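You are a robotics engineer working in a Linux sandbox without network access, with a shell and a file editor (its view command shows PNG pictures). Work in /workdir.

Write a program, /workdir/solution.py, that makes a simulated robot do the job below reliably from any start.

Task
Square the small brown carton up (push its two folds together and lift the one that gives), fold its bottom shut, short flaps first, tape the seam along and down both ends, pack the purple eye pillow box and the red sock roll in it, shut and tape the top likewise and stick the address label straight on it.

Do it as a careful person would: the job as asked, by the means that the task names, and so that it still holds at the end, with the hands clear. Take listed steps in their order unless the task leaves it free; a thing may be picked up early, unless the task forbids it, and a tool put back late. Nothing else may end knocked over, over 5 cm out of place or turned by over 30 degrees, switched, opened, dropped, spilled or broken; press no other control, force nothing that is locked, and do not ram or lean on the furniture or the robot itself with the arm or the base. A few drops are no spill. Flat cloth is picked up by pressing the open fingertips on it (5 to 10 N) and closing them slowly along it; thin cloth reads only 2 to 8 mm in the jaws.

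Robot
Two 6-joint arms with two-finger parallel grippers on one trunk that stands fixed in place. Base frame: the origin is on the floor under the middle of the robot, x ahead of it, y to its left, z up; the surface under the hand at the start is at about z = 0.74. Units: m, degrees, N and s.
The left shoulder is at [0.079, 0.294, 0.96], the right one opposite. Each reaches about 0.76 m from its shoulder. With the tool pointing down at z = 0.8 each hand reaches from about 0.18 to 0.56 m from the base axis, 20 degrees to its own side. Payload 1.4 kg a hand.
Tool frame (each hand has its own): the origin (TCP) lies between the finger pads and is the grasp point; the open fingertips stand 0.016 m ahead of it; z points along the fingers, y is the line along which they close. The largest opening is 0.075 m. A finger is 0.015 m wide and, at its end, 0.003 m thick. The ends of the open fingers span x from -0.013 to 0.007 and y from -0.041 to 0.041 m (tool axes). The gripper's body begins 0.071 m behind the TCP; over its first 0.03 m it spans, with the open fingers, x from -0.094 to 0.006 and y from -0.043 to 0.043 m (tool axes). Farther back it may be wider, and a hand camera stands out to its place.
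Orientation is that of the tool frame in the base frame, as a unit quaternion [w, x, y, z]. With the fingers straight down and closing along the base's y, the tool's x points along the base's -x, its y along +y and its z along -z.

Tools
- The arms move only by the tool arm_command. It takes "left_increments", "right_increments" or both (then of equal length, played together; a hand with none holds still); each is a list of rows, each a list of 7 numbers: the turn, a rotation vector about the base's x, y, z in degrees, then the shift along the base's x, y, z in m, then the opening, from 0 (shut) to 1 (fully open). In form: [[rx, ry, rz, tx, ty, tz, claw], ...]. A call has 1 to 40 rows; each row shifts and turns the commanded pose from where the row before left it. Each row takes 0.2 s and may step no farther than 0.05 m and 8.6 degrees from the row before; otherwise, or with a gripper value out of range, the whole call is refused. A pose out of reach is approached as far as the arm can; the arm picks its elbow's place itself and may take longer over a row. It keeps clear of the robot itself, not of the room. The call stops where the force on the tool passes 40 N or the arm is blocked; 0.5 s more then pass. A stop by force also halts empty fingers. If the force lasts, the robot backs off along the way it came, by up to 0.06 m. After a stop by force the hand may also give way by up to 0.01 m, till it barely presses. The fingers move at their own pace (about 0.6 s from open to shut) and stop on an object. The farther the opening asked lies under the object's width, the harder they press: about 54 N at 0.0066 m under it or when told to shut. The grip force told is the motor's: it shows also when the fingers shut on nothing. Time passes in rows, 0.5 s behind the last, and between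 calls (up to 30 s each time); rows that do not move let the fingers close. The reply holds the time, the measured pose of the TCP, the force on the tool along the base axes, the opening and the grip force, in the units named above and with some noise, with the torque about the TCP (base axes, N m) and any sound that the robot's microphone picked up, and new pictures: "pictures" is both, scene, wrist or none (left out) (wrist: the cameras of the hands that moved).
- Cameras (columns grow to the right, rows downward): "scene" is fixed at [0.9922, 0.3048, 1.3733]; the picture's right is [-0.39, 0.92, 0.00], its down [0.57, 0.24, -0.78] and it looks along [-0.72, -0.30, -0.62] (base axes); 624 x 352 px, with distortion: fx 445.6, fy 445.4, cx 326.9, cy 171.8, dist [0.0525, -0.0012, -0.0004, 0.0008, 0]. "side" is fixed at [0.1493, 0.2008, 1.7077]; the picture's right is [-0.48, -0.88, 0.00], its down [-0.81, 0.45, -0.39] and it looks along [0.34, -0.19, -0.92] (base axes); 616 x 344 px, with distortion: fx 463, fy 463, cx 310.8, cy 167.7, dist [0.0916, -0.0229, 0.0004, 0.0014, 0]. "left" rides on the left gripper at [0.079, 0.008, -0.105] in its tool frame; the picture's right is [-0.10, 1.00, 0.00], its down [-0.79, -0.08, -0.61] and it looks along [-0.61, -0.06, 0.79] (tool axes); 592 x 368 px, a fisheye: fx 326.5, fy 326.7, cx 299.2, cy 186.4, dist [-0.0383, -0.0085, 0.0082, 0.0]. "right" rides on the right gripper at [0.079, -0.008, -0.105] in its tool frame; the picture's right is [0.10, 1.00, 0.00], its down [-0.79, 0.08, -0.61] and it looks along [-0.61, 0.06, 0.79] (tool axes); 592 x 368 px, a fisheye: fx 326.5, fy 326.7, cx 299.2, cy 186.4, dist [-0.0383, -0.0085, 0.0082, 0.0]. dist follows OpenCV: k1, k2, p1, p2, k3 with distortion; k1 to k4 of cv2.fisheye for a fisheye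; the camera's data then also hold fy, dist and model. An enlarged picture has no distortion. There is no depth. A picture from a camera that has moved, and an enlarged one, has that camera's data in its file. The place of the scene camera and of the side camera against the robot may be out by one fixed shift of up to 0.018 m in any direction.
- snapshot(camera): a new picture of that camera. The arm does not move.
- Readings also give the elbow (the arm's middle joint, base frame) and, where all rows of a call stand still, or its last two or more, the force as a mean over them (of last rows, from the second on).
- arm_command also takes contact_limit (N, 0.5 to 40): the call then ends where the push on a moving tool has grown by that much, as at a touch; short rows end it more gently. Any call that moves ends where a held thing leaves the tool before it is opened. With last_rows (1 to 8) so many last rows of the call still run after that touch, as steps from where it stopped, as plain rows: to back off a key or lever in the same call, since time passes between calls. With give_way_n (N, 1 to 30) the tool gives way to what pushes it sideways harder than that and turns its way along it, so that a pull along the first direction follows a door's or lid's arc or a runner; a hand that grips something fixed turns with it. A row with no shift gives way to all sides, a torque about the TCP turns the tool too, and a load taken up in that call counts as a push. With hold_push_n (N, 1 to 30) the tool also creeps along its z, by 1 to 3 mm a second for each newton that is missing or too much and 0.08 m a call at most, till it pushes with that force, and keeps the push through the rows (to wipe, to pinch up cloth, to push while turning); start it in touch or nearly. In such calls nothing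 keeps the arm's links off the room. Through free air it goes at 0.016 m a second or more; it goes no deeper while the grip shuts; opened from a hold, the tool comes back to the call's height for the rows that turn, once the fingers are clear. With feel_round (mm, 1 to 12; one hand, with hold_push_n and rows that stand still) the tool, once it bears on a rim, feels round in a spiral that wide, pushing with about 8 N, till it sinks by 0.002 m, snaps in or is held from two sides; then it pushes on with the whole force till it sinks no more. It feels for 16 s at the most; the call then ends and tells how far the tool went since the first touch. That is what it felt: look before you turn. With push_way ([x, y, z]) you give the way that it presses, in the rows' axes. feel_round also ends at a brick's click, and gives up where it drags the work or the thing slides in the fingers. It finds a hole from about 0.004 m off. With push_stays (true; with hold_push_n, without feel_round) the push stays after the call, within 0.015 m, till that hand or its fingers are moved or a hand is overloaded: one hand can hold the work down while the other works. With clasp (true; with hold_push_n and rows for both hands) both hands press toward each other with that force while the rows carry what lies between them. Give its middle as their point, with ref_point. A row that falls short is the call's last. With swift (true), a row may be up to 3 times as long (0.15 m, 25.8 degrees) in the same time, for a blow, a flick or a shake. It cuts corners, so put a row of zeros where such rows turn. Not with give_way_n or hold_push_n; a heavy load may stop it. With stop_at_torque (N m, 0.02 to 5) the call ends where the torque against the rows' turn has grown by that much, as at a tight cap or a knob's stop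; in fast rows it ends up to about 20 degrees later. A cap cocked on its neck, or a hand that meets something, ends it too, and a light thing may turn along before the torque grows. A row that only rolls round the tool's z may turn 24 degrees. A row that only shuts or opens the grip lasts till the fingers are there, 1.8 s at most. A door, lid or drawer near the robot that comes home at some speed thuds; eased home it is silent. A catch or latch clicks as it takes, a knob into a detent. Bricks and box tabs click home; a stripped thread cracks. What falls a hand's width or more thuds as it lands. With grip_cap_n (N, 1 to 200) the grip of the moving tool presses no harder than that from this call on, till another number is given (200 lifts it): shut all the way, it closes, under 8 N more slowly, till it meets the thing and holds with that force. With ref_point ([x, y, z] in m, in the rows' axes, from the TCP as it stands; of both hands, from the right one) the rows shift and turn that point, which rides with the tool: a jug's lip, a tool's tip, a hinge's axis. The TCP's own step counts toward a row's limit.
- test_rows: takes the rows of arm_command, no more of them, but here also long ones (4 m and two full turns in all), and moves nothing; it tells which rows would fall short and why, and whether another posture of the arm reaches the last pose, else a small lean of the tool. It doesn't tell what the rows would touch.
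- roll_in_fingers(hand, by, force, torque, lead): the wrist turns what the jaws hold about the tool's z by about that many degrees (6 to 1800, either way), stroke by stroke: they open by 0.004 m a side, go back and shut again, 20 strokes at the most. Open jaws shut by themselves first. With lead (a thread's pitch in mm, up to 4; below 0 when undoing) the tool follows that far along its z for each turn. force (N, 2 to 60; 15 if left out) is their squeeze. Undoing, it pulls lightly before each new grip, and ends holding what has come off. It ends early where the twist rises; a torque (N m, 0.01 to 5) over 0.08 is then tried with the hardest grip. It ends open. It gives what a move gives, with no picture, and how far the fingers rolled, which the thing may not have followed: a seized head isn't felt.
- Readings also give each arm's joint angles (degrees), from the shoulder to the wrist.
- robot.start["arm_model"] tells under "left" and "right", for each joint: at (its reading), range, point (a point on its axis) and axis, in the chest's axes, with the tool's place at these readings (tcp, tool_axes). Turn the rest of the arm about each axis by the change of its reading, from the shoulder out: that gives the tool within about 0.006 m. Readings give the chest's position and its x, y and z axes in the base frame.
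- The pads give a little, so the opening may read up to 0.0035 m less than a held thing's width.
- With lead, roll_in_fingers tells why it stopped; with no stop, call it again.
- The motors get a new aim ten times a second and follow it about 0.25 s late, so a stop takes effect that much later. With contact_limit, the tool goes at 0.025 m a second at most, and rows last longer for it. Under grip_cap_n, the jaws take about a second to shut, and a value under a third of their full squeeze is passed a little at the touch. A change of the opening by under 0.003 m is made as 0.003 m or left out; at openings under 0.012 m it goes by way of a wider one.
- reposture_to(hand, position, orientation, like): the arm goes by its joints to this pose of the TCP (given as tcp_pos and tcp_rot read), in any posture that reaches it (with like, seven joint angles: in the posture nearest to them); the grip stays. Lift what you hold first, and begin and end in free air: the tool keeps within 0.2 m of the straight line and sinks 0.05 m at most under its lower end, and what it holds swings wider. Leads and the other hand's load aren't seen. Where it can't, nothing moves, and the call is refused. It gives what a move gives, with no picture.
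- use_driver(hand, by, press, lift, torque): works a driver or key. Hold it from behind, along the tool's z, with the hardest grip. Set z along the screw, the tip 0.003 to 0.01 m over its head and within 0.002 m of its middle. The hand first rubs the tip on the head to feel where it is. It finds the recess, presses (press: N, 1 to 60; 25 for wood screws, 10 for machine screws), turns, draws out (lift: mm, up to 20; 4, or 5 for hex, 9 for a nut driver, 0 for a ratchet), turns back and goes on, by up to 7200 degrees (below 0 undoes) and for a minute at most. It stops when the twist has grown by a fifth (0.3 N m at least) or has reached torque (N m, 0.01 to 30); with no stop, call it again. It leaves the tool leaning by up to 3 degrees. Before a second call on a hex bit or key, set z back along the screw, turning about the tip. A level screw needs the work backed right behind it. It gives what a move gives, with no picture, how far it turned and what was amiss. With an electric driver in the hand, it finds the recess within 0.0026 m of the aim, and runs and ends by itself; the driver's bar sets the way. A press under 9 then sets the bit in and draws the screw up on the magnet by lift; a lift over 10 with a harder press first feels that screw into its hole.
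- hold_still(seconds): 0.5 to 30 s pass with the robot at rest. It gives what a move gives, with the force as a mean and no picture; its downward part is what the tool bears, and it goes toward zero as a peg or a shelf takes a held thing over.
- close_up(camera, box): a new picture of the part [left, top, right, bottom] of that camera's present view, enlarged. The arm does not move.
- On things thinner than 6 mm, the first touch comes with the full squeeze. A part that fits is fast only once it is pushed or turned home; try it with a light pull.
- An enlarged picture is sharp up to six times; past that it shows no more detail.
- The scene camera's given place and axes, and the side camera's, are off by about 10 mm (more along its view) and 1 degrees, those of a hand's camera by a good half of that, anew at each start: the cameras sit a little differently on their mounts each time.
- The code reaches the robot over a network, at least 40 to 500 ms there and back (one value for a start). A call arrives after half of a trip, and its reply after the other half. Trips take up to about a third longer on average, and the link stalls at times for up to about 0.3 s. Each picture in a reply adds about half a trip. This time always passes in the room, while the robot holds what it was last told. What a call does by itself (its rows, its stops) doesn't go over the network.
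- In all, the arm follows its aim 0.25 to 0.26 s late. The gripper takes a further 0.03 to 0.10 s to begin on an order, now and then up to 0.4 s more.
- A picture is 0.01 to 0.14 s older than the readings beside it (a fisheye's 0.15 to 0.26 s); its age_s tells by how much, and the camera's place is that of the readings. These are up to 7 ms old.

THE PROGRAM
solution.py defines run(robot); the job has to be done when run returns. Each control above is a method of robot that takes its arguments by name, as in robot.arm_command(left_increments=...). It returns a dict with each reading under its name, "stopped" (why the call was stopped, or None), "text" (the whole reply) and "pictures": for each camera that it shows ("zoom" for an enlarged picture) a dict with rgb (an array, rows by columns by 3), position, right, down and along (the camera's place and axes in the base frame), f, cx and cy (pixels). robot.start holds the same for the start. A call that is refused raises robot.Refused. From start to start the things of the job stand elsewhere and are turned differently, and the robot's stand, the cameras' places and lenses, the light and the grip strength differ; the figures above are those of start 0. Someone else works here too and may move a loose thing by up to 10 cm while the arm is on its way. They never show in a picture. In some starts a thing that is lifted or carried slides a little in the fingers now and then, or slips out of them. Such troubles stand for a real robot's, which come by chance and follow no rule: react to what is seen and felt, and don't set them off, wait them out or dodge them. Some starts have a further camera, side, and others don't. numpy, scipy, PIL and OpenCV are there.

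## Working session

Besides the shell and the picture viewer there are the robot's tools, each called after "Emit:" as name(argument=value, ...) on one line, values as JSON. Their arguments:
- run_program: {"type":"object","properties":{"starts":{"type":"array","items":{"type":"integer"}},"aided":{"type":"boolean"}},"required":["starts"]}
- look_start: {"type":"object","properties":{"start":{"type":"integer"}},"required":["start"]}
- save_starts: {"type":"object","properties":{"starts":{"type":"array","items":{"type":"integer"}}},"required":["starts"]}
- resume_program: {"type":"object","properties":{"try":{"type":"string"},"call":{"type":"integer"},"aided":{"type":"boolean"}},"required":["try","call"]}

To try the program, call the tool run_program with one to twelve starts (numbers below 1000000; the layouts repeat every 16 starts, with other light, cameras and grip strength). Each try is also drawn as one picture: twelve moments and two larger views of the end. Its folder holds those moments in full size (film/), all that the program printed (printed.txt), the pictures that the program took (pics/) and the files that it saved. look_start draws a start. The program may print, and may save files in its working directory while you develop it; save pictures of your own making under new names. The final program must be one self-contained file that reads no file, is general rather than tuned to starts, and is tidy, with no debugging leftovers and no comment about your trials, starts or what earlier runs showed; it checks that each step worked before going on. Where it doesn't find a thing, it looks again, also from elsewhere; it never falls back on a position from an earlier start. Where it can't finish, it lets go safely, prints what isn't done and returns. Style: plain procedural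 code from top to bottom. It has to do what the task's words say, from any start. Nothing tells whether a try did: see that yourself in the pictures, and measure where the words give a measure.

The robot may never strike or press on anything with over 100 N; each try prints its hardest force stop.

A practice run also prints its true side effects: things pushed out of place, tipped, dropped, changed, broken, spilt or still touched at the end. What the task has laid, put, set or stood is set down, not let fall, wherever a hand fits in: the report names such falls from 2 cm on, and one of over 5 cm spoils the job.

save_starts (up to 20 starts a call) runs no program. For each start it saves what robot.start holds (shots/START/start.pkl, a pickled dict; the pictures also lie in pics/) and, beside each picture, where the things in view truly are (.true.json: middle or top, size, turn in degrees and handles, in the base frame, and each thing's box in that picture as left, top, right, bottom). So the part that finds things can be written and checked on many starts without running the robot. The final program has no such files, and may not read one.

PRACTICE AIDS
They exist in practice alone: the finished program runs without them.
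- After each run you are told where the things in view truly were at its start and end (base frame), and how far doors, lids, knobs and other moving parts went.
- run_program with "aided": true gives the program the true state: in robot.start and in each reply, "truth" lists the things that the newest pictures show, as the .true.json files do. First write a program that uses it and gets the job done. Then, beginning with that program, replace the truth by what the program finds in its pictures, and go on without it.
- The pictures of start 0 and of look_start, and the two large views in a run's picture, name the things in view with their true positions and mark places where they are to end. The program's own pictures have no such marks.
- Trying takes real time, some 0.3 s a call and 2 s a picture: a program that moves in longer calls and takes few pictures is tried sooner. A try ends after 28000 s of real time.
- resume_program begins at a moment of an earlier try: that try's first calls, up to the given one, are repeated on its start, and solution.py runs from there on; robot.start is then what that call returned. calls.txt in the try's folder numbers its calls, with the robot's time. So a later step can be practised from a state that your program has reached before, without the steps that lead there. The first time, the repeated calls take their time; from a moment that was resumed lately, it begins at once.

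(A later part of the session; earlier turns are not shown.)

Emit:
run_program(starts=[191,87,6,1279,118,88,4,2,1034,1027,172,1343], aided=true)

```text
start 191: the program ran to its end; ended at 1307 s after 827 calls; force stops 0; side effects: none; picture: runs/130_start191/film.png
truly, at the start (base frame, m): small brown carton middle [0.319, 0.038, 0.742], turned -80.0 degrees; purple eye pillow box middle [0.306, 0.277, 0.758], turned 47.0 degrees; small brown carton inside top [0.275, 0.03, 0.818], turned -80.0 degrees; red sock roll middle [0.427, -0.248, 0.76], turned -85.0 degrees; address label middle [0.463, 0.344, 0.815], turned -108.0 degrees; small brown carton back bottom flap middle [0.258, -0.126, 0.751], turned to 0.0 degrees (shut 90.0, open 0.0); small brown carton front bottom flap middle [0.231, 0.022, 0.742], turned to 0.0 degrees (shut 90.0, open 0.0); small brown carton back wall middle [0.345, -0.11, 0.751], turned to 178.0 degrees (shut 90.0, open 0.0); small brown carton left bottom flap middle [0.229, 0.057, 0.748], turned to 0.0 degrees (shut 90.0, open 0.0); small brown carton left wall middle [0.312, 0.072, 0.748], turned to 2.0 degrees (shut 90.0, open 0.0); small brown carton left top flap middle [0.396, 0.088, 0.748], turned to 0.0 degrees (shut 90.0, open 0.0); small brown carton back top flap middle [0.433, -0.094, 0.751], turned to 0.0 degrees (shut 90.0, open 0.0); small brown carton front top flap middle [0.406, 0.054, 0.742], turned to 0.0 degrees (shut 90.0, open 0.0); label feeder middle [0.488, 0.336, 0.777], turned -108.0 degrees; small brown carton right top flap middle [0.435, -0.129, 0.744], turned to -0.0 degrees (shut 90.0, open 0.0); carton leaflet middle [0.662, -0.049, 0.873], turned -90.0 degrees
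truly, at the end (base frame, m): small brown carton middle [0.485, -0.077, 0.792], turned -46.0 degrees; address label middle [0.415, -0.157, 0.845], turned -137.0 degrees; small brown carton back wall middle [0.378, -0.188, 0.792], turned to 92.3 degrees (shut 90.0, open 0.0); small brown carton back top flap middle [0.405, -0.161, 0.843], turned to 90.2 degrees (shut 90.0, open 0.0); red tape gun middle [0.457, -0.426, 0.769], turned 13.0 degrees; label feeder middle [0.488, 0.336, 0.777], turned -108.0 degrees; small brown carton right top flap middle [0.481, -0.187, 0.839], turned to 89.9 degrees (shut 90.0, open 0.0); small brown carton right wall middle [0.509, -0.213, 0.792], turned to 87.7 degrees (shut 90.0, open 0.0); small brown carton back bottom flap middle [0.405, -0.161, 0.742], turned to 90.0 degrees (shut 90.0, open 0.0); small brown carton left top flap middle [0.381, -0.078, 0.839], turned to 89.9 degrees (shut 90.0, open 0.0); small brown carton front top flap middle [0.457, -0.104, 0.843], turned to 90.2 degrees (shut 90.0, open 0.0); small brown carton left wall middle [0.354, -0.052, 0.792], turned to 87.7 degrees (shut 90.0, open 0.0)
truly, parts that move: small brown carton back bottom flap turns from 90 (shut) to 0 (open) degrees: 0 at the start, -3.5 to 90.3 on the way, 90 at the end; small brown carton front bottom flap turns from 90 (shut) to 0 (open) degrees: 0 at the start, -3.8 to 90.3 on the way, 90 at the end; small brown carton back wall turns from 90 (shut) to 0 (open) degrees: 178 at the start, 45 to 178 on the way, 92.3 at the end; small brown carton left bottom flap turns from 90 (shut) to 0 (open) degrees: 0 at the start, 0 to 151.8 on the way, 89.7 at the end; small brown carton left wall turns from 90 (shut) to 0 (open) degrees: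 2 at the start, 2 to 135 on the way, 87.7 at the end; small brown carton left top flap turns from 90 (shut) to 0 (open) degrees: 0 at the start, 0 to 148.4 on the way, 89.9 at the end; small brown carton back top flap turns from 90 (shut) to 0 (open) degrees: 0 at the start, -1 to 90.3 on the way, 90.2 at the end; small brown carton front top flap turns from 90 (shut) to 0 (open) degrees: 0 at the start, -0.5 to 90.3 on the way, 90.2 at the end

start 87: the program ran to its end; ended at 1371 s after 806 calls; force stops 0; side effects: none; picture: runs/130_start87/film.png
truly, at the start (base frame, m): small brown carton middle [0.549, 0.174, 0.742], turned -109.0 degrees; purple eye pillow box middle [0.538, 0.474, 0.758], turned 68.0 degrees; small brown carton inside top [0.507, 0.189, 0.818], turned -109.0 degrees; red sock roll middle [0.504, -0.164, 0.76], turned -109.0 degrees; address label middle [0.683, 0.474, 0.815], turned -86.0 degrees; small brown carton right bottom flap middle [0.408, 0.028, 0.744], turned to -0.0 degrees (shut 90.0, open 0.0); small brown carton back bottom flap middle [0.416, 0.062, 0.751], turned to 0.0 degrees (shut 90.0, open 0.0); small brown carton back wall middle [0.499, 0.033, 0.751], turned to 178.0 degrees (shut 90.0, open 0.0); small brown carton front bottom flap middle [0.465, 0.204, 0.742], turned to 0.0 degrees (shut 90.0, open 0.0); small brown carton left bottom flap middle [0.48, 0.236, 0.748], turned to 0.0 degrees (shut 90.0, open 0.0); small brown carton back top flap middle [0.583, 0.004, 0.751], turned to 0.0 degrees (shut 90.0, open 0.0); small brown carton left wall middle [0.56, 0.208, 0.748], turned to 2.0 degrees (shut 90.0, open 0.0); small brown carton front top flap middle [0.633, 0.145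, 0.742], turned to 0.0 degrees (shut 90.0, open 0.0)
truly, at the end (base frame, m): small brown carton middle [0.516, -0.074, 0.792], turned -46.0 degrees; address label middle [0.429, -0.148, 0.845], turned -136.0 degrees; small brown carton back wall middle [0.41, -0.185, 0.792], turned to 92.5 degrees (shut 90.0, open 0.0); small brown carton back top flap middle [0.437, -0.159, 0.843], turned to 90.3 degrees (shut 90.0, open 0.0); small brown carton right top flap middle [0.513, -0.184, 0.839], turned to 89.9 degrees (shut 90.0, open 0.0); small brown carton back bottom flap middle [0.437, -0.159, 0.742], turned to 90.0 degrees (shut 90.0, open 0.0); small brown carton left top flap middle [0.413, -0.075, 0.839], turned to 89.9 degrees (shut 90.0, open 0.0); small brown carton right wall middle [0.541, -0.21, 0.792], turned to 87.5 degrees (shut 90.0, open 0.0); small brown carton front top flap middle [0.488, -0.1, 0.843], turned to 90.2 degrees (shut 90.0, open 0.0); small brown carton left wall middle [0.385, -0.049, 0.792], turned to 87.5 degrees (shut 90.0, open 0.0); red tape gun middle [0.585, -0.336, 0.769], turned 6.0 degrees
truly, parts that move: small brown carton right bottom flap turns from 90 (shut) to 0 (open) degrees: -0 at the start, -0 to 153.1 on the way, 89.7 at the end; small brown carton back bottom flap turns from 90 (shut) to 0 (open) degrees: 0 at the start, -2.1 to 90.4 on the way, 90 at the end; small brown carton back wall turns from 90 (shut) to 0 (open) degrees: 178 at the start, 45 to 178 on the way, 92.5 at the end; small brown carton front bottom flap turns from 90 (shut) to 0 (open) degrees: 0 at the start, -1.9 to 90.4 on the way, 90 at the end; small brown carton left bottom flap turns from 90 (shut) to 0 (open) degrees: 0 at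 the start, 0 to 155.2 on the way, 89.7 at the end; small brown carton back top flap turns from 90 (shut) to 0 (open) degrees: 0 at the start, -1 to 90.3 on the way, 90.3 at the end; small brown carton left wall turns from 90 (shut) to 0 (open) degrees: 2 at the start, 2 to 135 on the way, 87.5 at the end; small brown carton front top flap turns from 90 (shut) to 0 (open) degrees: 0 at the start, -1.7 to 90.3 on the way, 90.2 at the end

start 6: the program ran to its end; ended at 1473 s after 1001 calls; force stops 0; side effects: none; picture: runs/130_start6/film.png
truly, at the start (base frame, m): small brown carton middle [0.44, 0.065, 0.742], turned -90.0 degrees; purple eye pillow box middle [0.333, 0.355, 0.758], turned 143.0 degrees; small brown carton inside top [0.395, 0.065, 0.818], turned -90.0 degrees; red sock roll middle [0.353, -0.266, 0.76], turned -105.0 degrees; address label middle [0.52, 0.355, 0.815], turned -90.0 degrees; small brown carton back bottom flap middle [0.351, -0.085, 0.751], turned to 0.0 degrees (shut 90.0, open 0.0); small brown carton front bottom flap middle [0.351, 0.065, 0.742], turned to 0.0 degrees (shut 90.0, open 0.0); small brown carton left bottom flap middle [0.355, 0.1, 0.748], turned to 0.0 degrees (shut 90.0, open 0.0); small brown carton back wall middle [0.44, -0.085, 0.751], turned to 178.0 degrees (shut 90.0, open 0.0); label feeder middle [0.546, 0.355, 0.777], turned -90.0 degrees; small brown carton left wall middle [0.44, 0.1, 0.748], turned to 2.0 degrees (shut 90.0, open 0.0); small brown carton back top flap middle [0.529, -0.085, 0.751], turned to 0.0 degrees (shut 90.0, open 0.0); small brown carton left top flap middle [0.525, 0.1, 0.748], turned to 0.0 degrees (shut 90.0, open 0.0); small brown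 carton front top flap middle [0.529, 0.065, 0.742], turned to 0.0 degrees (shut 90.0, open 0.0); carton leaflet middle [0.724, 0.07, 0.873], turned -90.0 degrees
truly, at the end (base frame, m): small brown carton middle [0.477, -0.088, 0.792], turned -50.0 degrees; address label middle [0.391, -0.161, 0.846], turned -139.0 degrees; small brown carton back wall middle [0.363, -0.192, 0.792], turned to 92.3 degrees (shut 90.0, open 0.0); small brown carton back top flap middle [0.393, -0.167, 0.843], turned to 90.2 degrees (shut 90.0, open 0.0); red tape gun middle [0.456, -0.396, 0.769], turned 6.0 degrees; small brown carton right top flap middle [0.467, -0.197, 0.839], turned to 89.9 degrees (shut 90.0, open 0.0); label feeder middle [0.546, 0.355, 0.777], turned -90.0 degrees; small brown carton right wall middle [0.492, -0.226, 0.792], turned to 87.7 degrees (shut 90.0, open 0.0); small brown carton left top flap middle [0.374, -0.083, 0.839], turned to 89.9 degrees (shut 90.0, open 0.0); small brown carton front top flap middle [0.448, -0.113, 0.843], turned to 90.2 degrees (shut 90.0, open 0.0); small brown carton left wall middle [0.348, -0.055, 0.792], turned to 87.7 degrees (shut 90.0, open 0.0)
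truly, parts that move: small brown carton back bottom flap turns from 90 (shut) to 0 (open) degrees: 0 at the start, -1.9 to 90.4 on the way, 90 at the end; small brown carton front bottom flap turns from 90 (shut) to 0 (open) degrees: 0 at the start, 0 to 90.4 on the way, 90 at the end; small brown carton left bottom flap turns from 90 (shut) to 0 (open) degrees: 0 at the start, 0 to 156.2 on the way, 89.7 at the end; small brown carton back wall turns from 90 (shut) to 0 (open) degrees: 178 at the start, 45 to 178 on the way, 92.3 at the end; small brown carton left wall turns from 90 (shut) to 0 (open) degrees: 2 at the start, 2 to 135 on the way, 87.7 at the end; small brown carton back top flap turns from 90 (shut) to 0 (open) degrees: 0 at the start, -1.2 to 90.3 on the way, 90.2 at the end; small brown carton left top flap turns from 90 (shut) to 0 (open) degrees: 0 at the start, 0 to 148.8 on the way, 89.9 at the end; small brown carton front top flap turns from 90 (shut) to 0 (open) degrees: 0 at the start, -1.5 to 90.3 on the way, 90.2 at the end

start 1279: the program ran to its end; ended at 1228 s after 834 calls; force stops 0; side effects: none; picture: runs/130_start1279/film.png
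truly, at the start (base frame, m): small brown carton middle [0.319, 0.038, 0.742], turned -80.0 degrees; purple eye pillow box middle [0.306, 0.277, 0.758], turned 47.0 degrees; small brown carton inside top [0.275, 0.03, 0.818], turned -80.0 degrees; red sock roll middle [0.427, -0.248, 0.76], turned -85.0 degrees; address label middle [0.463, 0.344, 0.815], turned -108.0 degrees; small brown carton back wall middle [0.345, -0.11, 0.751], turned to 178.0 degrees (shut 90.0, open 0.0); small brown carton back bottom flap middle [0.258, -0.126, 0.751], turned to 0.0 degrees (shut 90.0, open 0.0); small brown carton back top flap middle [0.433, -0.094, 0.751], turned to 0.0 degrees (shut 90.0, open 0.0); small brown carton front bottom flap middle [0.231, 0.022, 0.742], turned to 0.0 degrees (shut 90.0, open 0.0); small brown carton left wall middle [0.312, 0.072, 0.748], turned to 2.0 degrees (shut 90.0, open 0.0); small brown carton left top flap middle [0.396, 0.088, 0.748], turned to 0.0 degrees (shut 90.0, open 0.0); label feeder middle [0.488, 0.336, 0.777], turned -108.0 degrees; small brown carton front top flap middle [0.406, 0.054, 0.742], turned to 0.0 degrees (shut 90.0, open 0.0); small brown carton left bottom flap middle [0.229, 0.057, 0.748], turned to 0.0 degrees (shut 90.0, open 0.0); carton leaflet middle [0.662, -0.049, 0.873], turned -90.0 degrees; red tape gun middle [0.455, -0.426, 0.769], turned 13.0 degrees
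truly, at the end (base frame, m): small brown carton middle [0.477, -0.076, 0.792], turned -45.0 degrees; address label middle [0.406, -0.156, 0.845], turned -136.0 degrees; small brown carton back wall middle [0.373, -0.188, 0.792], turned to 92.6 degrees (shut 90.0, open 0.0); small brown carton back top flap middle [0.4, -0.161, 0.843], turned to 90.3 degrees (shut 90.0, open 0.0); red tape gun middle [0.46, -0.425, 0.769], turned 13.0 degrees; label feeder middle [0.488, 0.336, 0.777], turned -108.0 degrees; small brown carton right top flap middle [0.476, -0.185, 0.839], turned to 90.0 degrees (shut 90.0, open 0.0); small brown carton right wall middle [0.503, -0.211, 0.792], turned to 87.4 degrees (shut 90.0, open 0.0); small brown carton back bottom flap middle [0.4, -0.161, 0.742], turned to 90.0 degrees (shut 90.0, open 0.0); small brown carton left top flap middle [0.374, -0.078, 0.839], turned to 90.0 degrees (shut 90.0, open 0.0); small brown carton front top flap middle [0.45, -0.102, 0.843], turned to 90.2 degrees (shut 90.0, open 0.0); small brown carton left wall middle [0.346, -0.052, 0.792], turned to 87.4 degrees (shut 90.0, open 0.0)
truly, parts that move: small brown carton back wall turns from 90 (shut) to 0 (open) degrees: 178 at the start, 45 to 178 on the way, 92.6 at the end; small brown carton back bottom flap turns from 90 (shut) to 0 (open) degrees: 0 at the start, -3.1 to 90.3 on the way, 90 at the end; small brown carton back top flap turns from 90 (shut) to 0 (open) degrees: 0 at the start, -1.1 to 90.3 on the way, 90.3 at the end; small brown carton front bottom flap turns from 90 (shut) to 0 (open) degrees: 0 at the start, -2.9 to 90.3 on the way, 90 at the end; small brown carton left wall turns from 90 (shut) to 0 (open) degrees: 2 at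 the start, 2 to 135 on the way, 87.4 at the end; small brown carton left top flap turns from 90 (shut) to 0 (open) degrees: 0 at the start, 0 to 154 on the way, 90 at the end; small brown carton front top flap turns from 90 (shut) to 0 (open) degrees: 0 at the start, -2.7 to 90.3 on the way, 90.2 at the end; small brown carton left bottom flap turns from 90 (shut) to 0 (open) degrees: 0 at the start, 0 to 152.2 on the way, 89.7 at the end

start 118: the program ran to its end; ended at 1276 s after 835 calls; force stops 0; side effects: none; picture: runs/130_start118/film.png
truly, at the start (base frame, m): small brown carton middle [0.44, 0.065, 0.742], turned -90.0 degrees; purple eye pillow box middle [0.333, 0.355, 0.758], turned 143.0 degrees; small brown carton inside top [0.395, 0.065, 0.818], turned -90.0 degrees; red sock roll middle [0.353, -0.266, 0.76], turned -105.0 degrees; address label middle [0.52, 0.355, 0.815], turned -90.0 degrees; small brown carton back bottom flap middle [0.351, -0.085, 0.751], turned to 0.0 degrees (shut 90.0, open 0.0); small brown carton right bottom flap middle [0.355, -0.12, 0.744], turned to -0.0 degrees (shut 90.0, open 0.0); small brown carton front bottom flap middle [0.351, 0.065, 0.742], turned to 0.0 degrees (shut 90.0, open 0.0); small brown carton left bottom flap middle [0.355, 0.1, 0.748], turned to 0.0 degrees (shut 90.0, open 0.0); small brown carton back wall middle [0.44, -0.085, 0.751], turned to 178.0 degrees (shut 90.0, open 0.0); small brown carton right wall middle [0.44, -0.12, 0.744], turned to 2.0 degrees (shut 90.0, open 0.0); small brown carton left wall middle [0.44, 0.1, 0.748], turned to 2.0 degrees (shut 90.0, open 0.0); label feeder middle [0.546, 0.355, 0.777], turned -90.0 degrees; small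 brown carton left top flap middle [0.525, 0.1, 0.748], turned to 0.0 degrees (shut 90.0, open 0.0); small brown carton back top flap middle [0.529, -0.085, 0.751], turned to 0.0 degrees (shut 90.0, open 0.0); small brown carton right top flap middle [0.525, -0.12, 0.744], turned to -0.0 degrees (shut 90.0, open 0.0)
truly, at the end (base frame, m): small brown carton middle [0.478, -0.093, 0.792], turned -52.0 degrees; address label middle [0.388, -0.161, 0.845], turned -141.0 degrees; small brown carton back wall middle [0.362, -0.194, 0.792], turned to 92.5 degrees (shut 90.0, open 0.0); small brown carton back top flap middle [0.392, -0.17, 0.843], turned to 90.2 degrees (shut 90.0, open 0.0); red tape gun middle [0.459, -0.397, 0.769], turned 4.0 degrees; small brown carton right top flap middle [0.465, -0.202, 0.839], turned to 89.9 degrees (shut 90.0, open 0.0); small brown carton right wall middle [0.489, -0.231, 0.792], turned to 87.5 degrees (shut 90.0, open 0.0); label feeder middle [0.546, 0.355, 0.777], turned -90.0 degrees; small brown carton back bottom flap middle [0.392, -0.17, 0.742], turned to 90.0 degrees (shut 90.0, open 0.0); small brown carton left top flap middle [0.375, -0.085, 0.839], turned to 89.9 degrees (shut 90.0, open 0.0); small brown carton front top flap middle [0.448, -0.117, 0.843], turned to 90.2 degrees (shut 90.0, open 0.0); small brown carton left wall middle [0.35, -0.056, 0.792], turned to 87.5 degrees (shut 90.0, open 0.0)
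truly, parts that move: small brown carton back bottom flap turns from 90 (shut) to 0 (open) degrees: 0 at the start, -1.1 to 90.3 on the way, 90 at the end; small brown carton right bottom flap turns from 90 (shut) to 0 (open) degrees: -0 at the start, -0 to 153.1 on the way, 89.7 at the end; small brown carton front bottom flap turns from 90 (shut) to 0 (open) degrees: 0 at the start, 0 to 90.3 on the way, 90 at the end; small brown carton left bottom flap turns from 90 (shut) to 0 (open) degrees: 0 at the start, 0 to 150.8 on the way, 89.7 at the end; small brown carton back wall turns from 90 (shut) to 0 (open) degrees: 178 at the start, 45 to 178 on the way, 92.5 at the end; small brown carton right wall turns from 90 (shut) to 0 (open) degrees: 2 at the start, 2 to 135 on the way, 87.5 at the end; small brown carton left wall turns from 90 (shut) to 0 (open) degrees: 2 at the start, 2 to 135 on the way, 87.5 at the end; small brown carton left top flap turns from 90 (shut) to 0 (open) degrees: 0 at the start, 0 to 151.2 on the way, 89.9 at the end

start 88: the program ran to its end; ended at 1241 s after 840 calls; force stops 0; side effects: none; picture: runs/130_start88/film.png
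truly, at the start (base frame, m): small brown carton middle [0.418, 0.062, 0.742], turned -82.0 degrees; purple eye pillow box middle [0.33, 0.273, 0.758], turned -22.0 degrees; small brown carton inside top [0.374, 0.056, 0.818], turned -82.0 degrees; red sock roll middle [0.334, -0.27, 0.76], turned 105.0 degrees; address label middle [0.482, 0.315, 0.815], turned -78.0 degrees; small brown carton back bottom flap middle [0.351, -0.099, 0.751], turned to 0.0 degrees (shut 90.0, open 0.0); small brown carton back wall middle [0.439, -0.086, 0.751], turned to 178.0 degrees (shut 90.0, open 0.0); small brown carton front bottom flap middle [0.33, 0.05, 0.742], turned to 0.0 degrees (shut 90.0, open 0.0); small brown carton left bottom flap middle [0.329, 0.085, 0.748], turned to 0.0 degrees (shut 90.0, open 0.0); small brown carton back top flap middle [0.527, -0.073, 0.751], turned to 0.0 degrees (shut 90.0, open 0.0); small brown carton left wall middle [0.413, 0.097, 0.748], turned to 2.0 degrees (shut 90.0, open 0.0); small brown carton front top flap middle [0.506, 0.075, 0.742], turned to 0.0 degrees (shut 90.0, open 0.0); small brown carton left top flap middle [0.497, 0.109, 0.748], turned to 0.0 degrees (shut 90.0, open 0.0); label feeder middle [0.508, 0.321, 0.777], turned -78.0 degrees; red tape gun middle [0.435, -0.424, 0.769], turned 6.0 degrees; carton leaflet middle [0.74, -0.007, 0.873], turned -84.0 degrees
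truly, at the end (base frame, m): small brown carton middle [0.479, -0.084, 0.792], turned -44.0 degrees; address label middle [0.408, -0.165, 0.845], turned -134.0 degrees; red tape gun middle [0.431, -0.421, 0.769], turned 6.0 degrees; small brown carton back wall middle [0.376, -0.198, 0.792], turned to 92.5 degrees (shut 90.0, open 0.0); small brown carton back top flap middle [0.403, -0.171, 0.843], turned to 90.2 degrees (shut 90.0, open 0.0); small brown carton right top flap middle [0.479, -0.194, 0.839], turned to 89.9 degrees (shut 90.0, open 0.0); label feeder middle [0.508, 0.321, 0.777], turned -78.0 degrees; small brown carton left top flap middle [0.376, -0.088, 0.839], turned to 89.9 degrees (shut 90.0, open 0.0); small brown carton right wall middle [0.507, -0.219, 0.792], turned to 87.5 degrees (shut 90.0, open 0.0); small brown carton back bottom flap middle [0.403, -0.171, 0.742], turned to 90.0 degrees (shut 90.0, open 0.0); small brown carton front top flap middle [0.452, -0.111, 0.843], turned to 90.2 degrees (shut 90.0, open 0.0); small brown carton left wall middle [0.347, -0.063, 0.792], turned to 87.5 degrees (shut 90.0, open 0.0)
truly, parts that move: small brown carton back bottom flap turns from 90 (shut) to 0 (open) degrees: 0 at the start, -1.6 to 90.3 on the way, 90 at the end; small brown carton back wall turns from 90 (shut) to 0 (open) degrees: 178 at the start, 45 to 178 on the way, 92.5 at the end; small brown carton front bottom flap turns from 90 (shut) to 0 (open) degrees: 0 at the start, -1.1 to 90.3 on the way, 90 at the end; small brown carton left bottom flap turns from 90 (shut) to 0 (open) degrees: 0 at the start, 0 to 153.3 on the way, 89.7 at the end; small brown carton back top flap turns from 90 (shut) to 0 (open) degrees: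 0 at the start, -1.1 to 90.3 on the way, 90.2 at the end; small brown carton left wall turns from 90 (shut) to 0 (open) degrees: 2 at the start, 2 to 135 on the way, 87.5 at the end; small brown carton front top flap turns from 90 (shut) to 0 (open) degrees: 0 at the start, -0.4 to 90.3 on the way, 90.2 at the end; small brown carton left top flap turns from 90 (shut) to 0 (open) degrees: 0 at the start, 0 to 153.9 on the way, 89.9 at the end

start 4: the program ran to its end; ended at 1229 s after 750 calls; force stops 0; side effects: none; picture: runs/130_start4/film.png
truly, at the start (base frame, m): small brown carton middle [0.44, 0.015, 0.742], turned -90.0 degrees; purple eye pillow box middle [0.398, 0.298, 0.758], turned -106.0 degrees; small brown carton inside top [0.395, 0.015, 0.818], turned -90.0 degrees; red sock roll middle [0.37, -0.32, 0.76], turned -86.0 degrees; address label middle [0.52, 0.305, 0.815], turned -90.0 degrees; small brown carton back bottom flap middle [0.351, -0.135, 0.751], turned to 0.0 degrees (shut 90.0, open 0.0); small brown carton front bottom flap middle [0.351, 0.015, 0.742], turned to 0.0 degrees (shut 90.0, open 0.0); small brown carton right bottom flap middle [0.355, -0.17, 0.744], turned to -0.0 degrees (shut 90.0, open 0.0); small brown carton left bottom flap middle [0.355, 0.05, 0.748], turned to 0.0 degrees (shut 90.0, open 0.0); small brown carton back wall middle [0.44, -0.135, 0.751], turned to 178.0 degrees (shut 90.0, open 0.0); small brown carton right wall middle [0.44, -0.17, 0.744], turned to 2.0 degrees (shut 90.0, open 0.0); small brown carton left wall middle [0.44, 0.05, 0.748], turned to 2.0 degrees (shut 90.0, open 0.0); small brown carton back top flap middle [0.529, -0.135, 0.751], turned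 to 0.0 degrees (shut 90.0, open 0.0); small brown carton right top flap middle [0.525, -0.17, 0.744], turned to -0.0 degrees (shut 90.0, open 0.0); small brown carton front top flap middle [0.529, 0.015, 0.742], turned to 0.0 degrees (shut 90.0, open 0.0); small brown carton left top flap middle [0.525, 0.05, 0.748], turned to 0.0 degrees (shut 90.0, open 0.0)
truly, at the end (base frame, m): small brown carton middle [0.468, -0.075, 0.792], turned -47.0 degrees; address label middle [0.39, -0.147, 0.845], turned -136.0 degrees; small brown carton back wall middle [0.36, -0.184, 0.792], turned to 92.5 degrees (shut 90.0, open 0.0); small brown carton back top flap middle [0.388, -0.158, 0.843], turned to 90.2 degrees (shut 90.0, open 0.0); red tape gun middle [0.457, -0.447, 0.769], turned 4.0 degrees; small brown carton right top flap middle [0.463, -0.184, 0.839], turned to 89.9 degrees (shut 90.0, open 0.0); small brown carton right wall middle [0.49, -0.211, 0.792], turned to 87.5 degrees (shut 90.0, open 0.0); small brown carton back bottom flap middle [0.388, -0.158, 0.742], turned to 90.0 degrees (shut 90.0, open 0.0); small brown carton left top flap middle [0.365, -0.075, 0.839], turned to 89.9 degrees (shut 90.0, open 0.0); label feeder middle [0.546, 0.305, 0.777], turned -90.0 degrees; small brown carton front top flap middle [0.44, -0.101, 0.843], turned to 90.2 degrees (shut 90.0, open 0.0); small brown carton left wall middle [0.337, -0.048, 0.792], turned to 87.5 degrees (shut 90.0, open 0.0)
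truly, parts that move: small brown carton back bottom flap turns from 90 (shut) to 0 (open) degrees: 0 at the start, -0.9 to 90.3 on the way, 90 at the end; small brown carton front bottom flap turns from 90 (shut) to 0 (open) degrees: 0 at the start, 0 to 90.3 on the way, 90 at the end; small brown carton right bottom flap turns from 90 (shut) to 0 (open) degrees: -0 at the start, -0 to 152.5 on the way, 89.7 at the end; small brown carton left bottom flap turns from 90 (shut) to 0 (open) degrees: 0 at the start, 0 to 152 on the way, 89.7 at the end; small brown carton back wall turns from 90 (shut) to 0 (open) degrees: 178 at the start, 45 to 178 on the way, 92.5 at the end; small brown carton right wall turns from 90 (shut) to 0 (open) degrees: 2 at the start, 2 to 135 on the way, 87.5 at the end; small brown carton left wall turns from 90 (shut) to 0 (open) degrees: 2 at the start, 2 to 135 on the way, 87.5 at the end; small brown carton back top flap turns from 90 (shut) to 0 (open) degrees: 0 at the start, -0.8 to 90.3 on the way, 90.2 at the end

start 2: the program ran to its end; ended at 1270 s after 794 calls; force stops 0; side effects: none; picture: runs/130_start2/film.png
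truly, at the start (base frame, m): small brown carton middle [0.379, 0.129, 0.742], turned -89.0 degrees; purple eye pillow box middle [0.356, 0.341, 0.758], turned 92.0 degrees; small brown carton inside top [0.334, 0.128, 0.818], turned -89.0 degrees; red sock roll middle [0.371, -0.178, 0.76], turned -87.0 degrees; address label middle [0.5, 0.439, 0.815], turned -105.0 degrees; small brown carton back bottom flap middle [0.292, -0.022, 0.751], turned to 0.0 degrees (shut 90.0, open 0.0); small brown carton right bottom flap middle [0.296, -0.057, 0.744], turned to -0.0 degrees (shut 90.0, open 0.0); small brown carton back wall middle [0.381, -0.021, 0.751], turned to 178.0 degrees (shut 90.0, open 0.0); small brown carton right wall middle [0.381, -0.056, 0.744], turned to 2.0 degrees (shut 90.0, open 0.0); small brown carton front bottom flap middle [0.29, 0.128, 0.742], turned to 0.0 degrees (shut 90.0, open 0.0); small brown carton left bottom flap middle [0.294, 0.163, 0.748], turned to 0.0 degrees (shut 90.0, open 0.0); small brown carton left wall middle [0.379, 0.164, 0.748], turned to 2.0 degrees (shut 90.0, open 0.0); small brown carton back top flap middle [0.469, -0.02, 0.751], turned to 0.0 degrees (shut 90.0, open 0.0); small brown carton right top flap middle [0.466, -0.055, 0.744], turned to -0.0 degrees (shut 90.0, open 0.0); small brown carton left top flap middle [0.464, 0.165, 0.748], turned to 0.0 degrees (shut 90.0, open 0.0); small brown carton front top flap middle [0.468, 0.13, 0.742], turned to 0.0 degrees (shut 90.0, open 0.0)
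truly, at the end (base frame, m): small brown carton middle [0.475, -0.087, 0.792], turned -47.0 degrees; address label middle [0.4, -0.168, 0.845], turned -136.0 degrees; small brown carton back wall middle [0.368, -0.197, 0.792], turned to 92.5 degrees (shut 90.0, open 0.0); small brown carton back top flap middle [0.396, -0.171, 0.843], turned to 90.2 degrees (shut 90.0, open 0.0); small brown carton right top flap middle [0.471, -0.197, 0.839], turned to 89.9 degrees (shut 90.0, open 0.0); label feeder middle [0.525, 0.432, 0.777], turned -105.0 degrees; small brown carton right wall middle [0.499, -0.223, 0.792], turned to 87.5 degrees (shut 90.0, open 0.0); small brown carton back bottom flap middle [0.396, -0.171, 0.742], turned to 90.0 degrees (shut 90.0, open 0.0); small brown carton left top flap middle [0.372, -0.088, 0.839], turned to 89.9 degrees (shut 90.0, open 0.0); small brown carton front top flap middle [0.448, -0.113, 0.843], turned to 90.2 degrees (shut 90.0, open 0.0); small brown carton left wall middle [0.345, -0.061, 0.792], turned to 87.5 degrees (shut 90.0, open 0.0); red tape gun middle [0.571, -0.305, 0.769], turned 5.0 degrees
truly, parts that move: small brown carton back bottom flap turns from 90 (shut) to 0 (open) degrees: 0 at the start, -1.6 to 90.3 on the way, 90 at the end; small brown carton right bottom flap turns from 90 (shut) to 0 (open) degrees: -0 at the start, -0 to 153.7 on the way, 89.7 at the end; small brown carton back wall turns from 90 (shut) to 0 (open) degrees: 178 at the start, 45 to 178 on the way, 92.5 at the end; small brown carton right wall turns from 90 (shut) to 0 (open) degrees: 2 at the start, 2 to 135 on the way, 87.5 at the end; small brown carton front bottom flap turns from 90 (shut) to 0 (open) degrees: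 0 at the start, -0.9 to 90.3 on the way, 90 at the end; small brown carton left bottom flap turns from 90 (shut) to 0 (open) degrees: 0 at the start, 0 to 151.7 on the way, 89.7 at the end; small brown carton left wall turns from 90 (shut) to 0 (open) degrees: 2 at the start, 2 to 135 on the way, 87.5 at the end; small brown carton back top flap turns from 90 (shut) to 0 (open) degrees: 0 at the start, -1.3 to 90.3 on the way, 90.2 at the end

start 1034: the program ran to its end; ended at 1343 s after 795 calls; force stops 0; side effects: none; picture: runs/130_start1034/film.png
truly, at the start (base frame, m): small brown carton middle [0.404, 0.049, 0.742], turned -76.0 degrees; purple eye pillow box middle [0.333, 0.251, 0.758], turned 46.0 degrees; small brown carton inside top [0.361, 0.038, 0.818], turned -76.0 degrees; red sock roll middle [0.473, -0.276, 0.76], turned -69.0 degrees; address label middle [0.453, 0.282, 0.815], turned -86.0 degrees; small brown carton left wall middle [0.396, 0.083, 0.748], turned to 2.0 degrees (shut 90.0, open 0.0); small brown carton left bottom flap middle [0.313, 0.063, 0.748], turned to 0.0 degrees (shut 90.0, open 0.0); label feeder middle [0.479, 0.283, 0.777], turned -86.0 degrees; small brown carton back bottom flap middle [0.353, -0.118, 0.751], turned to 0.0 degrees (shut 90.0, open 0.0); small brown carton left top flap middle [0.478, 0.103, 0.748], turned to 0.0 degrees (shut 90.0, open 0.0); small brown carton front bottom flap middle [0.318, 0.028, 0.742], turned to 0.0 degrees (shut 90.0, open 0.0); small brown carton front top flap middle [0.49, 0.07, 0.742], turned to 0.0 degrees (shut 90.0, open 0.0); small brown carton back wall middle [0.44, -0.097, 0.751], turned to 178.0 degrees (shut 90.0, open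 0.0); small brown carton back top flap middle [0.526, -0.076, 0.751], turned to 0.0 degrees (shut 90.0, open 0.0); carton leaflet middle [0.743, 0.002, 0.873], turned -94.0 degrees
truly, at the end (base frame, m): small brown carton middle [0.479, -0.081, 0.792], turned -46.0 degrees; address label middle [0.405, -0.165, 0.845], turned -137.0 degrees; small brown carton back wall middle [0.372, -0.191, 0.792], turned to 92.6 degrees (shut 90.0, open 0.0); small brown carton back top flap middle [0.4, -0.165, 0.843], turned to 90.2 degrees (shut 90.0, open 0.0); label feeder middle [0.479, 0.283, 0.777], turned -86.0 degrees; small brown carton right top flap middle [0.475, -0.19, 0.839], turned to 89.9 degrees (shut 90.0, open 0.0); small brown carton right wall middle [0.503, -0.217, 0.792], turned to 87.4 degrees (shut 90.0, open 0.0); small brown carton back bottom flap middle [0.4, -0.165, 0.742], turned to 90.0 degrees (shut 90.0, open 0.0); red tape gun middle [0.529, -0.416, 0.769], turned 3.0 degrees; small brown carton left top flap middle [0.376, -0.081, 0.839], turned to 89.9 degrees (shut 90.0, open 0.0); small brown carton front top flap middle [0.451, -0.107, 0.843], turned to 90.2 degrees (shut 90.0, open 0.0); small brown carton left wall middle [0.348, -0.055, 0.792], turned to 87.4 degrees (shut 90.0, open 0.0)
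truly, parts that move: small brown carton left wall turns from 90 (shut) to 0 (open) degrees: 2 at the start, 2 to 135 on the way, 87.4 at the end; small brown carton left bottom flap turns from 90 (shut) to 0 (open) degrees: 0 at the start, 0 to 156.3 on the way, 89.7 at the end; small brown carton back bottom flap turns from 90 (shut) to 0 (open) degrees: 0 at the start, -1.8 to 90.3 on the way, 90 at the end; small brown carton left top flap turns from 90 (shut) to 0 (open) degrees: 0 at the start, 0 to 148.8 on the way, 89.9 at the end; small brown carton front bottom flap turns from 90 (shut) to 0 (open) degrees: 0 at the start, 0 to 90.4 on the way, 90 at the end; small brown carton front top flap turns from 90 (shut) to 0 (open) degrees: 0 at the start, -0.4 to 90.3 on the way, 90.2 at the end; small brown carton back wall turns from 90 (shut) to 0 (open) degrees: 178 at the start, 45 to 178 on the way, 92.6 at the end; small brown carton back top flap turns from 90 (shut) to 0 (open) degrees: 0 at the start, -5.6 to 90.3 on the way, 90.2 at the end

start 1027: the program ran to its end; ended at 1275 s after 789 calls; force stops 0; side effects: none; picture: runs/130_start1027/film.png
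truly, at the start (base frame, m): small brown carton middle [0.428, 0.137, 0.742], turned -114.0 degrees; purple eye pillow box middle [0.367, 0.347, 0.758], turned -47.0 degrees; small brown carton inside top [0.387, 0.155, 0.818], turned -114.0 degrees; red sock roll middle [0.464, -0.202, 0.76], turned -94.0 degrees; address label middle [0.542, 0.448, 0.815], turned -113.0 degrees; small brown carton back bottom flap middle [0.285, 0.036, 0.751], turned to 0.0 degrees (shut 90.0, open 0.0); small brown carton right bottom flap middle [0.275, 0.002, 0.744], turned to -0.0 degrees (shut 90.0, open 0.0); small brown carton back wall middle [0.367, 0.0, 0.751], turned to 178.0 degrees (shut 90.0, open 0.0); small brown carton left bottom flap middle [0.364, 0.203, 0.748], turned to 0.0 degrees (shut 90.0, open 0.0); small brown carton back top flap middle [0.448, -0.036, 0.751], turned to 0.0 degrees (shut 90.0, open 0.0); small brown carton front bottom flap middle [0.346, 0.173, 0.742], turned to 0.0 degrees (shut 90.0, open 0.0); small brown carton left wall middle [0.442, 0.169, 0.748], turned to 2.0 degrees (shut 90.0, open 0.0); small brown carton front top flap middle [0.509, 0.101, 0.742], turned to 0.0 degrees (shut 90.0, open 0.0); small brown carton left top flap middle [0.519, 0.134, 0.748], turned to 0.0 degrees (shut 90.0, open 0.0); label feeder middle [0.566, 0.438, 0.777], turned -113.0 degrees
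truly, at the end (base frame, m): small brown carton middle [0.475, -0.075, 0.792], turned -46.0 degrees; address label middle [0.402, -0.159, 0.845], turned -135.0 degrees; small brown carton back wall middle [0.369, -0.187, 0.792], turned to 92.6 degrees (shut 90.0, open 0.0); small brown carton back top flap middle [0.397, -0.16, 0.843], turned to 90.2 degrees (shut 90.0, open 0.0); small brown carton right top flap middle [0.472, -0.185, 0.839], turned to 89.9 degrees (shut 90.0, open 0.0); red tape gun middle [0.494, -0.371, 0.769], turned 4.0 degrees; small brown carton right wall middle [0.5, -0.212, 0.792], turned to 87.4 degrees (shut 90.0, open 0.0); small brown carton back bottom flap middle [0.397, -0.16, 0.742], turned to 90.0 degrees (shut 90.0, open 0.0); small brown carton left top flap middle [0.372, -0.077, 0.839], turned to 89.9 degrees (shut 90.0, open 0.0); label feeder middle [0.566, 0.438, 0.777], turned -113.0 degrees; small brown carton front top flap middle [0.448, -0.102, 0.843], turned to 90.2 degrees (shut 90.0, open 0.0); small brown carton left wall middle [0.344, -0.051, 0.792], turned to 87.4 degrees (shut 90.0, open 0.0)
truly, parts that move: small brown carton back bottom flap turns from 90 (shut) to 0 (open) degrees: 0 at the start, -0.8 to 90.3 on the way, 90 at the end; small brown carton right bottom flap turns from 90 (shut) to 0 (open) degrees: -0 at the start, -0 to 152.6 on the way, 89.7 at the end; small brown carton back wall turns from 90 (shut) to 0 (open) degrees: 178 at the start, 45 to 178 on the way, 92.6 at the end; small brown carton left bottom flap turns from 90 (shut) to 0 (open) degrees: 0 at the start, 0 to 154.9 on the way, 89.7 at the end; small brown carton back top flap turns from 90 (shut) to 0 (open) degrees: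 0 at the start, -1.1 to 90.3 on the way, 90.2 at the end; small brown carton front bottom flap turns from 90 (shut) to 0 (open) degrees: 0 at the start, 0 to 90.3 on the way, 90 at the end; small brown carton left wall turns from 90 (shut) to 0 (open) degrees: 2 at the start, 2 to 135 on the way, 87.4 at the end; small brown carton front top flap turns from 90 (shut) to 0 (open) degrees: 0 at the start, -1.5 to 90.3 on the way, 90.2 at the end

start 172: the program ran to its end; ended at 1413 s after 818 calls; force stops 0; side effects: none; picture: runs/130_start172/film.png
truly, at the start (base frame, m): small brown carton middle [0.474, 0.125, 0.742], turned -69.0 degrees; purple eye pillow box middle [0.522, 0.315, 0.758], turned 91.0 degrees; small brown carton inside top [0.432, 0.109, 0.818], turned -69.0 degrees; red sock roll middle [0.377, -0.159, 0.76], turned 64.0 degrees; address label middle [0.598, 0.485, 0.815], turned -102.0 degrees; small brown carton back bottom flap middle [0.444, -0.047, 0.751], turned to 0.0 degrees (shut 90.0, open 0.0); small brown carton front bottom flap middle [0.391, 0.094, 0.742], turned to 0.0 degrees (shut 90.0, open 0.0); small brown carton left bottom flap middle [0.382, 0.128, 0.748], turned to 0.0 degrees (shut 90.0, open 0.0); small brown carton left wall middle [0.462, 0.158, 0.748], turned to 2.0 degrees (shut 90.0, open 0.0); small brown carton back wall middle [0.527, -0.015, 0.751], turned to 178.0 degrees (shut 90.0, open 0.0); small brown carton left top flap middle [0.541, 0.188, 0.748], turned to 0.0 degrees (shut 90.0, open 0.0); small brown carton front top flap middle [0.557, 0.156, 0.742], turned to 0.0 degrees (shut 90.0, open 0.0); small brown carton back top flap middle [0.61, 0.016, 0.751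], turned to 0.0 degrees (shut 90.0, open 0.0); red tape gun middle [0.503, -0.293, 0.769], turned 1.0 degrees; label feeder middle [0.623, 0.48, 0.777], turned -102.0 degrees
truly, at the end (base frame, m): small brown carton middle [0.482, 0.063, 0.792], turned -49.0 degrees; small brown carton inside top [0.424, 0.013, 0.748], turned -49.0 degrees; address label middle [0.402, -0.014, 0.845], turned -138.0 degrees; red tape gun middle [0.502, -0.294, 0.769], turned 1.0 degrees; small brown carton left wall middle [0.353, 0.095, 0.792], turned to 87.4 degrees (shut 90.0, open 0.0); small brown carton left top flap middle [0.379, 0.067, 0.839], turned to 89.9 degrees (shut 90.0, open 0.0); small brown carton back wall middle [0.37, -0.043, 0.792], turned to 92.6 degrees (shut 90.0, open 0.0); small brown carton back top flap middle [0.399, -0.018, 0.843], turned to 90.2 degrees (shut 90.0, open 0.0); small brown carton right top flap middle [0.473, -0.047, 0.839], turned to 89.9 degrees (shut 90.0, open 0.0); small brown carton right wall middle [0.499, -0.075, 0.792], turned to 87.4 degrees (shut 90.0, open 0.0); small brown carton front top flap middle [0.453, 0.038, 0.843], turned to 90.2 degrees (shut 90.0, open 0.0); label feeder middle [0.623, 0.48, 0.777], turned -102.0 degrees
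truly, parts that move: small brown carton back bottom flap turns from 90 (shut) to 0 (open) degrees: 0 at the start, -1.1 to 90.3 on the way, 90 at the end; small brown carton front bottom flap turns from 90 (shut) to 0 (open) degrees: 0 at the start, 0 to 90.3 on the way, 90 at the end; small brown carton left bottom flap turns from 90 (shut) to 0 (open) degrees: 0 at the start, 0 to 151.7 on the way, 89.7 at the end; small brown carton left wall turns from 90 (shut) to 0 (open) degrees: 2 at the start, 2 to 135 on the way, 87.4 at the end; small brown carton back wall turns from 90 (shut) to 0 (open) degrees: 178 at the start, 45 to 178 on the way, 92.6 at the end; small brown carton left top flap turns from 90 (shut) to 0 (open) degrees: 0 at the start, 0 to 151 on the way, 89.9 at the end; small brown carton front top flap turns from 90 (shut) to 0 (open) degrees: 0 at the start, -0.2 to 90.3 on the way, 90.2 at the end; small brown carton back top flap turns from 90 (shut) to 0 (open) degrees: 0 at the start, -1.1 to 90.3 on the way, 90.2 at the end

start 1343: the program ran to its end; ended at 1399 s after 798 calls; force stops 0; side effects: none; picture: runs/130_start1343/film.png
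truly, at the start (base frame, m): small brown carton middle [0.319, 0.038, 0.742], turned -80.0 degrees; purple eye pillow box middle [0.306, 0.277, 0.758], turned 47.0 degrees; small brown carton inside top [0.275, 0.03, 0.818], turned -80.0 degrees; red sock roll middle [0.427, -0.248, 0.76], turned -85.0 degrees; address label middle [0.463, 0.344, 0.815], turned -108.0 degrees; small brown carton back bottom flap middle [0.258, -0.126, 0.751], turned to 0.0 degrees (shut 90.0, open 0.0); small brown carton back wall middle [0.345, -0.11, 0.751], turned to 178.0 degrees (shut 90.0, open 0.0); label feeder middle [0.488, 0.336, 0.777], turned -108.0 degrees; small brown carton front bottom flap middle [0.231, 0.022, 0.742], turned to 0.0 degrees (shut 90.0, open 0.0); small brown carton left bottom flap middle [0.229, 0.057, 0.748], turned to 0.0 degrees (shut 90.0, open 0.0); small brown carton left wall middle [0.312, 0.072, 0.748], turned to 2.0 degrees (shut 90.0, open 0.0); small brown carton back top flap middle [0.433, -0.094, 0.751], turned to 0.0 degrees (shut 90.0, open 0.0); small brown carton front top flap middle [0.406, 0.054, 0.742], turned to 0.0 degrees (shut 90.0, open 0.0); small brown carton left top flap middle [0.396, 0.088, 0.748], turned to 0.0 degrees (shut 90.0, open 0.0); carton leaflet middle [0.662, -0.049, 0.873], turned -90.0 degrees; red tape gun middle [0.455, -0.426, 0.769], turned 13.0 degrees
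truly, at the end (base frame, m): small brown carton middle [0.469, -0.069, 0.792], turned -45.0 degrees; address label middle [0.401, -0.151, 0.845], turned -135.0 degrees; small brown carton back wall middle [0.365, -0.181, 0.792], turned to 92.6 degrees (shut 90.0, open 0.0); small brown carton back top flap middle [0.392, -0.155, 0.843], turned to 90.2 degrees (shut 90.0, open 0.0); red tape gun middle [0.454, -0.421, 0.769], turned 11.0 degrees; label feeder middle [0.488, 0.336, 0.777], turned -108.0 degrees; small brown carton right top flap middle [0.468, -0.179, 0.839], turned to 89.9 degrees (shut 90.0, open 0.0); small brown carton right wall middle [0.496, -0.205, 0.792], turned to 87.4 degrees (shut 90.0, open 0.0); small brown carton back bottom flap middle [0.392, -0.155, 0.742], turned to 90.0 degrees (shut 90.0, open 0.0); small brown carton left top flap middle [0.366, -0.072, 0.839], turned to 89.9 degrees (shut 90.0, open 0.0); small brown carton front top flap middle [0.442, -0.096, 0.843], turned to 90.2 degrees (shut 90.0, open 0.0); small brown carton left wall middle [0.338, -0.046, 0.792], turned to 87.4 degrees (shut 90.0, open 0.0)
truly, parts that move: small brown carton back bottom flap turns from 90 (shut) to 0 (open) degrees: 0 at the start, -5.3 to 90.3 on the way, 90 at the end; small brown carton back wall turns from 90 (shut) to 0 (open) degrees: 178 at the start, 45 to 178 on the way, 92.6 at the end; small brown carton front bottom flap turns from 90 (shut) to 0 (open) degrees: 0 at the start, -5.8 to 90.3 on the way, 90 at the end; small brown carton left bottom flap turns from 90 (shut) to 0 (open) degrees: 0 at the start, 0 to 153.3 on the way, 89.7 at the end; small brown carton left wall turns from 90 (shut) to 0 (open) degrees: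 2 at the start, 2 to 135 on the way, 87.4 at the end; small brown carton back top flap turns from 90 (shut) to 0 (open) degrees: 0 at the start, -1.2 to 90.3 on the way, 90.2 at the end; small brown carton front top flap turns from 90 (shut) to 0 (open) degrees: 0 at the start, -1.6 to 90.3 on the way, 90.2 at the end; small brown carton left top flap turns from 90 (shut) to 0 (open) degrees: 0 at the start, 0 to 148.6 on the way, 89.9 at the end
```

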